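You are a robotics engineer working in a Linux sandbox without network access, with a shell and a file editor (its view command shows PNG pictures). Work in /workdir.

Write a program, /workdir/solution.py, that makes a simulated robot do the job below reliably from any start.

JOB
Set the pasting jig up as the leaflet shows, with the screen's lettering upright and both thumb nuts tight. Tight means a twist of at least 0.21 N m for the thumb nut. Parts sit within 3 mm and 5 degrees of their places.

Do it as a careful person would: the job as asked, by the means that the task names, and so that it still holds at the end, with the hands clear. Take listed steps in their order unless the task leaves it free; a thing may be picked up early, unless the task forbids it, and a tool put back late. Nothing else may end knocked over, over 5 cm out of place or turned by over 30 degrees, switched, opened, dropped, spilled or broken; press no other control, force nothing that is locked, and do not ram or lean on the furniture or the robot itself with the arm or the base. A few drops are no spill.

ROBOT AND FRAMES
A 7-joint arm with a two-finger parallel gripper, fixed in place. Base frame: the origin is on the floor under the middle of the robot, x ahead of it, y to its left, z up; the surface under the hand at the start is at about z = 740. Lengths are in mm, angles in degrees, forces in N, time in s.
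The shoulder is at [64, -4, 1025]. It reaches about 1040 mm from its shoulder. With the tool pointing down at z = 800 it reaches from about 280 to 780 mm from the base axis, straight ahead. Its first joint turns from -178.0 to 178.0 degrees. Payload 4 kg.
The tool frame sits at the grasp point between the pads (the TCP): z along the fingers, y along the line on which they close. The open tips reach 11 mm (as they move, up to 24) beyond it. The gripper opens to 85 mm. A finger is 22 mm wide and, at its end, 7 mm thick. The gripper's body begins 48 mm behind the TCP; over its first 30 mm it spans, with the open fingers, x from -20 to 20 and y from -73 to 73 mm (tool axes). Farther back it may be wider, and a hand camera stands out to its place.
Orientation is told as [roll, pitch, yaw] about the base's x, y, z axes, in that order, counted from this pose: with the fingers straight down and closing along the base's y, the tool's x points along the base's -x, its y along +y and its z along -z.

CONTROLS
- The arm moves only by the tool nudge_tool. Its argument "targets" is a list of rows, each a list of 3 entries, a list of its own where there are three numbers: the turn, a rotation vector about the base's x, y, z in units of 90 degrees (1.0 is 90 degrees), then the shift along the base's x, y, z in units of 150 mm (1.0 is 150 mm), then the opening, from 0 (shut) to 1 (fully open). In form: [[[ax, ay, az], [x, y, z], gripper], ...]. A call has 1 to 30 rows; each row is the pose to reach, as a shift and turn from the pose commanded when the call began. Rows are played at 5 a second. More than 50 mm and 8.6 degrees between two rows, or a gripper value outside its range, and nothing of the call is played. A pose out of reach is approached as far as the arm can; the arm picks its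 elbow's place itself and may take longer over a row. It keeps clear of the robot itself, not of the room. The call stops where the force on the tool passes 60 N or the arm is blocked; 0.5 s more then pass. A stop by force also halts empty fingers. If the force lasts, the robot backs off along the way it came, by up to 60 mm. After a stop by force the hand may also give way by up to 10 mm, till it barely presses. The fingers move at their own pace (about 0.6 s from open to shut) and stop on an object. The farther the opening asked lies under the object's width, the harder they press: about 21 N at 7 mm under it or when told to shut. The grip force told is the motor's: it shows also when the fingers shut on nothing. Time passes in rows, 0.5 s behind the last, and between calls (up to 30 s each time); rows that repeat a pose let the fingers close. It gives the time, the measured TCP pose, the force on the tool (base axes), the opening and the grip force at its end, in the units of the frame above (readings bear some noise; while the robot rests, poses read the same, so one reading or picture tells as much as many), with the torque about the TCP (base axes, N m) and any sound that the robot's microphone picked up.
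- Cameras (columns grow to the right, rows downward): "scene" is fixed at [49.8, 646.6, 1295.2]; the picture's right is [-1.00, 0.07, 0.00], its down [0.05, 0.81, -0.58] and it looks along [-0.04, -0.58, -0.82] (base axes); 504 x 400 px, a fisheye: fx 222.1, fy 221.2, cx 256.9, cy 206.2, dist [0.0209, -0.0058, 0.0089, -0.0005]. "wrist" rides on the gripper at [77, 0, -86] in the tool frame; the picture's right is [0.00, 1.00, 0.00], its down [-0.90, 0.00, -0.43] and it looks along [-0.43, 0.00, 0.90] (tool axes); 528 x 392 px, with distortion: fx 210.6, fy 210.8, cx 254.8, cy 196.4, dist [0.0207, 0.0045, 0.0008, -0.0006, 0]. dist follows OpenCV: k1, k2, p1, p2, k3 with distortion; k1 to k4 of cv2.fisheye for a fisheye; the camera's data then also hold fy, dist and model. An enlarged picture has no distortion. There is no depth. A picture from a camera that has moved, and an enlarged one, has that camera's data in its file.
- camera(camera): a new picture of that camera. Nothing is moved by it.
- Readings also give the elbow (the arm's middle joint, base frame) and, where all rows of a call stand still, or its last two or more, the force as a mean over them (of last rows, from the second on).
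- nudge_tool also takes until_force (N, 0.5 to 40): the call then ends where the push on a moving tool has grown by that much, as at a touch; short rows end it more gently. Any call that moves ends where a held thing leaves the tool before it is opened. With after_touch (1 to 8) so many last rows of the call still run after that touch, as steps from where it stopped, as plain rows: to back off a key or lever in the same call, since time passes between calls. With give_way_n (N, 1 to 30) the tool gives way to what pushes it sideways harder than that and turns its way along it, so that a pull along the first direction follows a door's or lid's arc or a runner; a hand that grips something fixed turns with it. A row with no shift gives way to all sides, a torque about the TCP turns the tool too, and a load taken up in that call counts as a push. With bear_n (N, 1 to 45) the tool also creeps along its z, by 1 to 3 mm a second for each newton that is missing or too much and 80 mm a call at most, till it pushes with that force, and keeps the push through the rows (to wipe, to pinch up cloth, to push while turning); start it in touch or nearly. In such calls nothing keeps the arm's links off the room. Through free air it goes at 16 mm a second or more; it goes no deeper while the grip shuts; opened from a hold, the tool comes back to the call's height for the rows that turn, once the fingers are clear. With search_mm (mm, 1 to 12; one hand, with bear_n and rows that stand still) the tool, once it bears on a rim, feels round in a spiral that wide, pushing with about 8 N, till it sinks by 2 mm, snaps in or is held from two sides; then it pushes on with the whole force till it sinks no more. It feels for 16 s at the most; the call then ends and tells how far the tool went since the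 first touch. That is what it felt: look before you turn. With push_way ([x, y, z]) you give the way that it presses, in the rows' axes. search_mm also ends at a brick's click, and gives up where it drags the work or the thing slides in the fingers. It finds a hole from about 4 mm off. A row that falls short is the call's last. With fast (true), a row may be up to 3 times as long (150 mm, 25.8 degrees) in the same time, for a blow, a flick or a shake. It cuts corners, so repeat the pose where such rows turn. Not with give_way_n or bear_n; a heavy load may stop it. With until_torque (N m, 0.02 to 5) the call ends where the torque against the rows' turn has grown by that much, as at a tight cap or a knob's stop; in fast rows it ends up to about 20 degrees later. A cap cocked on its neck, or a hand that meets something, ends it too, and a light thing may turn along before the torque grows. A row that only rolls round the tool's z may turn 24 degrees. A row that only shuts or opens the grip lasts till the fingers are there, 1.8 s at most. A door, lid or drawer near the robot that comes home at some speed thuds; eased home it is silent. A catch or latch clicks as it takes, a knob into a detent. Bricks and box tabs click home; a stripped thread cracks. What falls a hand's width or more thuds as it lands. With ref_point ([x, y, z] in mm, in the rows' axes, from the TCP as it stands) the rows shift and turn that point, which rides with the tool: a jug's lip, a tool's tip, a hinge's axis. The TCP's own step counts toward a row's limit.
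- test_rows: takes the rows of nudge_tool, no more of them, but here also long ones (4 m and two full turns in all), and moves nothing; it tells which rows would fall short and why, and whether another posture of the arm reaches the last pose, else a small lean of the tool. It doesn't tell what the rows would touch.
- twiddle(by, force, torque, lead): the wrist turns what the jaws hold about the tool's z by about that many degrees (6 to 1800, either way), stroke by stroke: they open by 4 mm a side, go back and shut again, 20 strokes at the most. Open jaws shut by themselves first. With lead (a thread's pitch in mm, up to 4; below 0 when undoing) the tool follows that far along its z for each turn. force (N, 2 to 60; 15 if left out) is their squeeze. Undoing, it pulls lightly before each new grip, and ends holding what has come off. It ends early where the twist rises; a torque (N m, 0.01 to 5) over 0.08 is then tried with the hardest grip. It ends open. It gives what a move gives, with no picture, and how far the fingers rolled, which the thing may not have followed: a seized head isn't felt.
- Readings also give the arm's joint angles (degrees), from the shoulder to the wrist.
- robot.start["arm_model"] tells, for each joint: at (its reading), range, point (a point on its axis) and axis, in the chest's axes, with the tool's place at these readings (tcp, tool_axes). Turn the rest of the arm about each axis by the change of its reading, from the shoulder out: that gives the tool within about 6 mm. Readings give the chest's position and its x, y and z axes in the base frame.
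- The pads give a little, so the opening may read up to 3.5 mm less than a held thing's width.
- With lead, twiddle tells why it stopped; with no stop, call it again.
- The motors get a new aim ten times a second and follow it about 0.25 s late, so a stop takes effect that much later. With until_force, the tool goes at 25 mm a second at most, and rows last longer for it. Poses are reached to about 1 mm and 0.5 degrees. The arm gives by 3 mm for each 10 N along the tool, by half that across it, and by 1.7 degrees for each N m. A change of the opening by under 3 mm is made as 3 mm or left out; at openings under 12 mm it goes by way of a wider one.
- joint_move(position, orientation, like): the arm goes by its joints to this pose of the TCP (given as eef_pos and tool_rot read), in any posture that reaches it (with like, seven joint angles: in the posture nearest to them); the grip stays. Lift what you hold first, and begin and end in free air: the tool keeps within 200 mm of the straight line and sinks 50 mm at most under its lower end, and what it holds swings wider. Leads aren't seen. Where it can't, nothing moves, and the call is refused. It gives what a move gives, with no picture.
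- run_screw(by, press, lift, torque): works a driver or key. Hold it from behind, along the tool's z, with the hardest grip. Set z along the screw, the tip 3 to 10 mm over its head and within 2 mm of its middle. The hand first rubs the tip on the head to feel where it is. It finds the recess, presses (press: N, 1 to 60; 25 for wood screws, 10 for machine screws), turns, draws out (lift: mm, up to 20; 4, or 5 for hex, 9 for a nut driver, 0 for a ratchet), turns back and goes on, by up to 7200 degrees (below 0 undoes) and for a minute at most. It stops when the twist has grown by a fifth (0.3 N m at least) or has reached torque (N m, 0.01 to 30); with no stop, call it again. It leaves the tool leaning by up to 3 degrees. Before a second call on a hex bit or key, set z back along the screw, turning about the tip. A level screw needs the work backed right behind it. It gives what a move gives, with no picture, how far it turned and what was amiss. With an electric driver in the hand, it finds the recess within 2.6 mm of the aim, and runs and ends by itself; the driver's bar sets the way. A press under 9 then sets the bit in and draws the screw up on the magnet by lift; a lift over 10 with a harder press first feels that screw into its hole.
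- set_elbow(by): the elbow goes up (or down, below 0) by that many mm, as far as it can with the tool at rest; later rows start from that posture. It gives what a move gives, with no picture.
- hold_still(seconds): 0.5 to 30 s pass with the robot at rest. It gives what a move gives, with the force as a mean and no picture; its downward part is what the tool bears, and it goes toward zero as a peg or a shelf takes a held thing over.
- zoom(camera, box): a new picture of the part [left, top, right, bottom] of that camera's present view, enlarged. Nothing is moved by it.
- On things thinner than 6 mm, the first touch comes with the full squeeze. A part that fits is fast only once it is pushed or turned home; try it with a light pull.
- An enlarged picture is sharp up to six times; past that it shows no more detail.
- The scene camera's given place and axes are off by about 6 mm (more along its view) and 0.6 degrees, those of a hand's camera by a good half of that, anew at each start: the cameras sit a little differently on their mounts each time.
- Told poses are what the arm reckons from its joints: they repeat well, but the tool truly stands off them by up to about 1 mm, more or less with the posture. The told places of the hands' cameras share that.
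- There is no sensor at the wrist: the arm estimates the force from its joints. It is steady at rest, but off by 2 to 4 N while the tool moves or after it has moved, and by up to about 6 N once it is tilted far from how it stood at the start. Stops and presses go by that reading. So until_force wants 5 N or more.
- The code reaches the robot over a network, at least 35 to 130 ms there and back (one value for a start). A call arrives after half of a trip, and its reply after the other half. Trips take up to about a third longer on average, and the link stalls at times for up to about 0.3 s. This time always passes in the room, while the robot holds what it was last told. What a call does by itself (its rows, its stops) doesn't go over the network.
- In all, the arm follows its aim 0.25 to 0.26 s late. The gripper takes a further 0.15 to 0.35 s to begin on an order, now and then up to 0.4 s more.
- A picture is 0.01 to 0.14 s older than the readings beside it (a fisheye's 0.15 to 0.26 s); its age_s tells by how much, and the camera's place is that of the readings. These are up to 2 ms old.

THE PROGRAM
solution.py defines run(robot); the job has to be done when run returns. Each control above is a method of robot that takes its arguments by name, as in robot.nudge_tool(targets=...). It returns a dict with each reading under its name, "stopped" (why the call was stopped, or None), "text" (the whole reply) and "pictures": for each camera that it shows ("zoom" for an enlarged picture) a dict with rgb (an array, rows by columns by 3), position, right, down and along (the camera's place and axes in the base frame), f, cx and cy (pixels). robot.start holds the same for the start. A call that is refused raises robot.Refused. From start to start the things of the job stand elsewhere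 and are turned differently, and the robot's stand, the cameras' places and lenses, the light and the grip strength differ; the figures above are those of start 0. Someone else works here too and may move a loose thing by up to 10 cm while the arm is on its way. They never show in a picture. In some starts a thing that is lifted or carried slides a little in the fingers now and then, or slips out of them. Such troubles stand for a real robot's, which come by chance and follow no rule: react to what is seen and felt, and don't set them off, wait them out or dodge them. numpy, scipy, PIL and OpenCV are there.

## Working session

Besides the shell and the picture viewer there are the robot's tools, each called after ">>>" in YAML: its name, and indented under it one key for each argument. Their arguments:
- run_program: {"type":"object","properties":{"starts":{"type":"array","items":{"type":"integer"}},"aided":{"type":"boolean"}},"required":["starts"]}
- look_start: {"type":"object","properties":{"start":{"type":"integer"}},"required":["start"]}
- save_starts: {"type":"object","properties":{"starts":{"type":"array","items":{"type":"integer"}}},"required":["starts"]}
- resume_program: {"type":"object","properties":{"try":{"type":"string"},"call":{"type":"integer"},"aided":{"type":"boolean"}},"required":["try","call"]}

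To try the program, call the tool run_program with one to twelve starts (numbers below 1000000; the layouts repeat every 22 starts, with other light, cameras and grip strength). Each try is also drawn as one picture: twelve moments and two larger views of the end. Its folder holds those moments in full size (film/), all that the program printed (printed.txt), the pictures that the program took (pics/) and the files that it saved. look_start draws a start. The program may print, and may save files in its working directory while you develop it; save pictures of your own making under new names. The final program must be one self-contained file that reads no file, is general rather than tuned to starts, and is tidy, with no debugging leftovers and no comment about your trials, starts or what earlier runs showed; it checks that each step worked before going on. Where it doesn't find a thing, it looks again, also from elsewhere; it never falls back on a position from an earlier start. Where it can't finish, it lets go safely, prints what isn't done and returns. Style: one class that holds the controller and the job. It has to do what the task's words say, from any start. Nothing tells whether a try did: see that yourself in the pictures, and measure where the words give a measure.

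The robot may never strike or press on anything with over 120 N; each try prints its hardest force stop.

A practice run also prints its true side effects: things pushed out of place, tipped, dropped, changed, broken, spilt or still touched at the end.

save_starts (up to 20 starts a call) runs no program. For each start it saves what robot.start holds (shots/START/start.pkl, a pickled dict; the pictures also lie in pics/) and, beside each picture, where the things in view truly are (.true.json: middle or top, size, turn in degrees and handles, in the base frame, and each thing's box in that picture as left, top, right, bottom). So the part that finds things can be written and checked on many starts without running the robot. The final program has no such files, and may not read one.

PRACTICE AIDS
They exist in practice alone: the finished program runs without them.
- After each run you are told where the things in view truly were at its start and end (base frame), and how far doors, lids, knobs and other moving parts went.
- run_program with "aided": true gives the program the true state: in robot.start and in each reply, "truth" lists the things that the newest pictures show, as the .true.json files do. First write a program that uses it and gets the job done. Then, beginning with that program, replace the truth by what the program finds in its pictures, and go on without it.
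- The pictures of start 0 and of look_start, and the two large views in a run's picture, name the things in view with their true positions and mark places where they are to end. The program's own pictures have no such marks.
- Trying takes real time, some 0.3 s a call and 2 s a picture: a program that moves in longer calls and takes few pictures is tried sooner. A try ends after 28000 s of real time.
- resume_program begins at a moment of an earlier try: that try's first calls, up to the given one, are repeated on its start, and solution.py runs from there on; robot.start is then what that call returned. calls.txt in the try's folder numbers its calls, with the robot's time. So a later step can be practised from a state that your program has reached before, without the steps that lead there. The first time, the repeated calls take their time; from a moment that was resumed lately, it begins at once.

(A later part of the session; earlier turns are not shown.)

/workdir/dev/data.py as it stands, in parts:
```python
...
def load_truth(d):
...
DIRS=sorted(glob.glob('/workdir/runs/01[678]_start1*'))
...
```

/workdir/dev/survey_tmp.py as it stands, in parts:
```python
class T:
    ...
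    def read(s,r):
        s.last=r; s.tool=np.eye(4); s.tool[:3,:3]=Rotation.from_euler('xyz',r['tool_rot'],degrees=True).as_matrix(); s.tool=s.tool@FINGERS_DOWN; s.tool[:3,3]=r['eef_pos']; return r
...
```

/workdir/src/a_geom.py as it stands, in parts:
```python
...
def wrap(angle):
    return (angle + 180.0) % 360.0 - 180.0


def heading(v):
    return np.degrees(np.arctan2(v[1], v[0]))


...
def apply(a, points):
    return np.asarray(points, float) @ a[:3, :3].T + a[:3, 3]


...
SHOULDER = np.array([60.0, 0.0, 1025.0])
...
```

View /workdir/view/t.png

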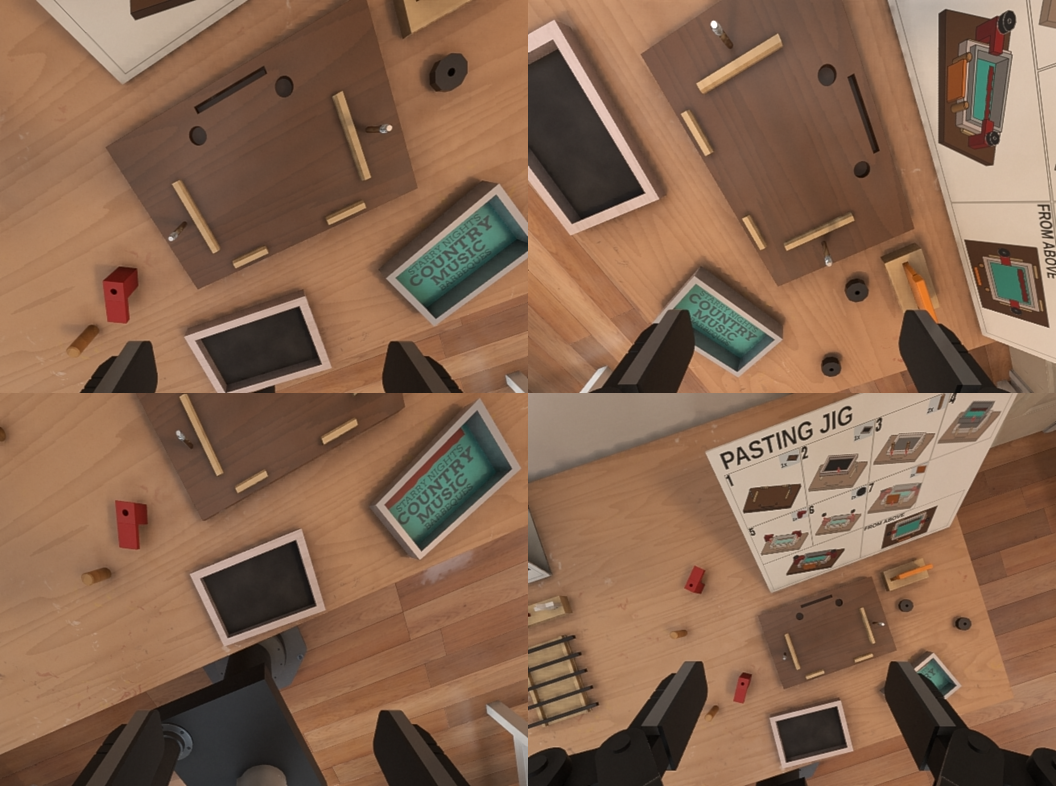

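```bash
cd /workdir && for r in 012 013 014; do echo "=== $r"; cut -c1-420 runs/${r}_start21/printed.txt | tail -32; done; tail -15 runs/014_start21/calls.txt; tail -40 runs/014_start21/solution.py
```

```text
=== 012
SHORT t: 235.6
eef_pos: [399.8, 469.0, 827.2]
tool_rot: [0.0, -0.3, 14.1]
ft_force: [0.4, 1.1, 1.3]
wrist_torque: [0.01, 0.14, -0.07]
gripper_width: 43.5
finger_force: 0.1
joint angles: [87.3, 80.7, 98.5, 76.3, -82.9, 100.1, -175.6]
elbow: [91.8, 415.0, 1086.0]
out of reach, approached as far as the arm can: row 5 (row 5: joint 7 at its end (1 is at the shoulder); short by 0.0 mm and 6.0 degrees)
joints allow a turn about the tool's z of: [0.0, -360.0]
chest position: [0.2, 0.0, 1024.7]
chest axes: [[1.0, 0.0, 0.0], [0.0, 1.0, 0.0], [0.0, 0.0, 1.0]]
Traceback (most recent call last):
  File "solution.py", line 71, in run
    a.swing([400.3,468.4,827.6],44.4+288); a.fine([400.3,468.4,827.6],down(44.4+288),1)
                                           ~~~~~~^^^^^^^^^^^^^^^^^^^^^^^^^^^^^^^^^^^^^^
  File "solution.py", line 59, in fine
    s.take(s.robot.nudge_tool(targets=[[list(w/90), list(d/150), s.g]]*2)); s.say(' fine %s' % np.round(np.array(p)-s.pos,2))
           ~~~~~~~~~~~~~~~~~~^^^^^^^^^^^^^^^^^^^^^^^^^^^^^^^^^^^^^^^^^^^^
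Refused: row 1 steps farther than a row can; nothing moved
=== 013
17 [-0.1, 0.2, -99.7] [400.3, 468.7, 827.3] [-0.7, 1.1, 0.4] [-0.09, -0.05, 0.04] 28.9 []
18 [-0.1, 0.2, -105.5] [400.3, 468.7, 827.3] [-0.6, 0.2, -1.3] [-0.16, -0.09, -0.02] 28.9 []
19 [-0.1, 0.3, -111.8] [400.3, 468.7, 827.3] [0.2, 0.8, 0.4] [-0.18, 0.0, -0.1] 28.9 []
20 [-0.1, -0.1, -117.6] [400.4, 468.8, 827.3] [0.4, -0.6, 0.1] [0.01, -0.11, -0.11] 28.9 []
21 [-0.1, -0.1, -123.8] [400.5, 468.8, 827.2] [-0.9, 1.0, 0.4] [-0.1, 0.01, 0.14] 28.9 []
22 [-0.1, -0.1, -129.7] [400.5, 468.7, 827.2] [-0.8, 0.6, 0.4] [-0.13, -0.06, 0.02] 28.9 []
23 [-0.1, -0.2, -135.5] [400.5, 468.7, 827.2] [0.9, -0.2, 0.3] [-0.17, 0.28, -0.03] 28.9 []
24 [-0.1, -0.2, -141.7] [400.6, 468.6, 827.2] [1.1, 0.6, 0.7] [-0.25, 0.16, 0.1] 28.9 []
25 [-0.1, -0.1, -147.8] [400.6, 468.6, 827.2] [-0.5, 0.3, -0.5] [-0.13, -0.05, -0.14] 28.9 []
26 [-0.1, -0.1, -153.8] [400.6, 468.6, 827.2] [1.0, -0.1, 0.6] [0.1, 0.14, 0.02] 28.9 []
27 [-0.2, -0.1, -159.6] [400.6, 468.5, 827.1] [1.3, -0.4, -0.1] [-0.12, -0.22, 0.06] 28.9 []
28 [-0.2, 0.0, -165.8] [400.6, 468.4, 827.1] [2.1, -0.3, 0.0] [-0.13, -0.19, -0.05] 28.9 []
29 [-0.2, 0.0, -171.7] [400.6, 468.4, 827.1] [2.8, 0.3, -0.1] [-0.38, -0.1, 0.01] 28.9 []
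30 [-0.1, 0.1, -177.7] [400.5, 468.4, 827.1] [3.2, 0.7, 0.9] [-0.43, 0.1, -0.1] 28.9 []
31 [-0.1, 0.2, 176.4] [400.5, 468.3, 827.1] [3.7, 1.2, -0.5] [-0.32, 0.26, -0.19] 28.9 []
32 [-0.2, 0.0, 170.4] [400.0, 468.3, 827.0] [1.2, 1.3, 0.2] [-0.06, 0.2, -0.01] 28.9 []
33 [-0.1, -0.1, 164.7] [399.1, 468.6, 827.1] [-1.5, 1.7, 0.5] [-0.11, 0.16, 0.21] 28.9 []
34 [-0.1, -0.2, 158.3] [400.5, 468.5, 827.2] [-1.3, 1.4, 0.1] [-0.18, -0.12, -0.12] 27.9 []
35 [-0.1, -0.2, 152.4] [399.6, 468.7, 827.1] [-0.8, 1.0, 0.0] [-0.24, -0.22, -0.06] 27.5 []
36 [-0.1, -0.2, 146.7] [399.6, 468.8, 827.2] [0.7, 1.2, -0.4] [-0.21, 0.21, 0.18] 27.5 []
37 [-0.3, 0.0, 140.8] [399.4, 468.9, 827.2] [1.2, 3.4, -0.1] [-0.13, 0.04, 0.4] 27.5 []
38 [-0.4, -0.2, 135.1] [399.5, 468.8, 827.2] [0.3, 3.5, 1.1] [-0.07, 0.03, 0.25] 27.9 []
39 [-0.2, 0.0, 128.6] [400.6, 468.0, 827.3] [1.1, 3.2, 0.4] [-0.22, 0.01, 0.14] 28.6 []
40 [-0.3, 0.0, 122.7] [399.9, 469.1, 827.1] [1.0, 3.9, 1.0] [-0.2, -0.17, 0.18] 28.9 []
41 [-0.3, -0.2, 116.5] [399.5, 469.5, 827.0] [-0.3, 4.9, 1.2] [-0.08, 0.14, 0.15] 28.9 []
42 [-0.3, -0.3, 110.4] [400.0, 467.9, 827.3] [0.3, 3.3, 0.4] [-0.38, 0.05, 0.04] 28.6 []
43 [0.0, 0.1, 104.4] [399.9, 467.4, 827.1] [0.6, -0.2, 1.7] [-0.48, 0.07, 0.12] 27.5 []
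44 [-0.2, -0.3, 98.8] [399.6, 468.4, 827.0] [1.2, 3.5, 1.0] [0.03, 0.08, 0.0] 27.9 []
45 [0.1, 0.2, 92.3] [399.9, 467.2, 827.1] [-2.1, -1.4, 0.5] [-0.41, 0.1, 0.04] 28.6 []
[]
grip t 285.7 [400.4, 468.0, 826.9] [-0.1, -0.2, 92.3] F [-0.3, -1.6, 1.2] T [0.35, -0.02, 0.07] w 45.6 0.1 j [66.8, 49.4, 25.0, 75.4, -21.9, 59.6, -126.2] None
[]
=== 014
 fine [0.4 0.7 0.3] t 242.0 [399.9, 467.7, 827.3] [0.1, 0.1, -99.8] F [-0.2, 1.0, -0.3] T [-0.14, -0.04, -0.05] w 43.5 0.0 j [44.8, 49.6, -17.6, 74.2, 15.8, 58.5, 15.4] None
twiddle dict_keys(['by', 'lead', 'force', 'torque']) t: 269.0|eef_pos: [400.3, 468.2, 827.2]|tool_rot: [0.0, -0.1, -150.1]|ft_force: [0.4, 0.6, 0.8]|mean force: [0.44, 0.57, 0.65]|wrist_torque: [-0.12, 0.12, -0.08]|gripper_width: 43.5|finger_force: 0.0|joint angles: [51.1, 48.5, -5.2, 74.0, 4.6, 57.8, -27.2]|fingers rolled: 221.0|strokes: 4|stopped: the twist at the wrist rose to the torque asked for
[([465.0, 389.0, 777.0], -44.0), ([400.0, 468.0, 810.0], -150.0), ([465.0, 389.0, 777.0], -44.0), ([400.0, 468.0, 810.0], -150.0)]
3 27.5 27.9 [0.4, 0.07, 0.03, 0.02] [-152.6, -152.9, -153.0, -153.0]
5 27.5 27.9 [0.25, 0.05, -0.03, -0.04] [-154.6, -154.8, -155.3, -155.3]
7 27.5 28.6 [0.21, 0.08, -0.03, -0.03] [-156.6, -156.8, -157.3, -157.3]
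10 27.5 28.6 [0.26, 0.22, -0.02, -0.05] [-159.6, -159.7, -160.3, -160.3]
13 27.5 28.9 [0.26, 0.06, 0.05, 0.06] [-162.6, -162.7, -163.2, -163.2]
16 27.5 28.9 [0.25, 0.1, 0.07, 0.08] [-165.9, -166.0, -166.0, -166.0]
20 27.5 28.9 [0.16, 0.07, -0.01, 0.02] [-169.8, -169.8, -170.3, -170.3]
[([465.0, 389.0, 777.0], -44.0), ([400.0, 468.0, 810.0], -152.0), ([465.0, 389.0, 777.0], -44.0), ([400.0, 468.0, 810.0], -152.0)]
115 305.9 s nudge_tool
116 306.9 s hold_still
117 308.1 s nudge_tool
118 309.1 s hold_still
119 310.4 s nudge_tool
120 310.5 s zoom
121 312.2 s nudge_tool
122 313.3 s nudge_tool
123 314.4 s hold_still
124 315.5 s nudge_tool
125 316.6 s hold_still
126 317.7 s nudge_tool
127 317.8 s zoom
128 317.9 s camera
129 317.9 s camera
        R = s.R if R is None else R
        for k in range(n):
            d = np.array(p) - s.pos; w = Rot.from_matrix(R @ s.rot.T).as_rotvec(degrees=True)
            s.take(s.robot.nudge_tool(targets=[[list(w/90), list(d/150), s.g]]*2)); s.say(' fine %s' % np.round(np.array(p)-s.pos,2))
        s.p = s.pos.copy(); s.R = s.rot.copy()
    def grip(s, mm):
        s.g = mm/85; s.take(s.robot.nudge_tool(targets=[[[0,0,0],[0,0,0],s.g]])); s.say('grip')
    def do(s, name, **kw):
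        r = s.take(getattr(s.robot, name)(**kw)); s.p = s.pos.copy(); s.R = s.rot.copy()
        print(name, kw.keys(), '|'.join(l for l in r['text'].split('\n') if not l.startswith(('chest','elbow'))))
        return r
    def swing(s, p, yaw, pitch=0):
        az = lambda q: np.degrees(np.arctan2(q[1], q[0]-60))
        p = np.array(p, float); p0 = s.p.copy(); y0 = s.yaw()
        a0 = (y0 - az(p0)) % 360; a1 = (yaw - az(p)) % 360
        d = a1 + az(p) - a0 - az(p0)
        n = int(abs(d)//150) + 1
        for k in range(1, n+1):
            r = s.go(p0 + (p-p0)*k/n, down(y0 + d*k/n))
        return r
def run(robot):
    a = Arm(robot); a.g=45/85
    def tr():
        r=a.robot.camera(camera='scene'); r2=a.robot.camera(camera='wrist'); print([(t['centre'],t['yaw']) for t in r['truth']+r2['truth'] if t['name'] in('thumb nut','pasting jig') and t['centre'][2]>770])
    a.go(a.p, down(80.4))
    a.swing([400.3,468.4,827.6],44.4+216); a.fine([400.3,468.4,827.6],down(44.4+216),1)
    r=a.do('twiddle',by=720,lead=1,force=15,torque=0.3); tr(); a.shot(a.pos-[0,0,12],25)
    y0=a.yaw()
    for amt in (3,5,7,10,13,16,20):
        a.fine([400.3,468.4,827.0],down(y0),1) if 0 else None
        a.take(robot.nudge_tool(targets=[[[0,0,0],[0,0,0],0]]))
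        w=a.last['gripper_width']
        a.take(robot.nudge_tool(targets=[[[0,0,-amt/90*k/3],[0,0,0],0] for k in (1,2,3)])); l=a.last
        a.take(robot.hold_still(seconds=0.5)); l2=a.last
        a.take(robot.nudge_tool(targets=[[[0,0,0],[0,0,0],.5]])); u=a.last
        a.take(robot.hold_still(seconds=0.5)); u2=a.last
        print(amt,w,l['gripper_width'],[x['wrist_torque'][2] for x in (l,l2,u,u2)],[x['tool_rot'][2] for x in (l,l2,u,u2)])
        a.take(robot.nudge_tool(targets=[[[0,0,amt/90*k/3],[0,0,0],.5] for k in (1,2,3)]))
        a.shot(a.pos-[0,0,12],25)
    tr()
```

```bash
cd /workdir && cat > dev/t10.py <<'EOF'
exec(open('/workdir/dev/data.py').read())
for d in DIRS:
    tr=load_truth(d); J=[T for k,T in tr if k=='jig'][0]
    s=[apply(J,(sg*STUD[0],12,0)) for sg in (1,-1)]
    print(int(d[-3:])%22,[round(np.linalg.norm((p-SHOULDER)[:2])) for p in s], round(np.linalg.norm((J[:3,3]-SHOULDER)[:2])), round(wrap(heading(J[:3,1])-heading(J[:3,3]-SHOULDER))))
EOF
python3 dev/t10.py
```

```text
12 [650, 508] 566 46
13 [565, 655] 614 -154
14 [683, 571] 612 34
15 [692, 599] 629 28
16 [717, 594] 641 38
17 [722, 617] 653 32
18 [650, 508] 566 46
19 [559, 609] 564 -15
20 [652, 552] 585 30
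21 [586, 582] 563 1
0 [652, 552] 585 30
1 [668, 565] 600 31
2 [614, 676] 626 -18
3 [536, 622] 582 -155
4 [717, 594] 641 38
5 [733, 647] 673 26
6 [762, 663] 696 30
7 [692, 599] 629 28
8 [708, 633] 653 22
9 [548, 657] 606 -148
10 [692, 599] 629 28
11 [683, 571] 612 34
```

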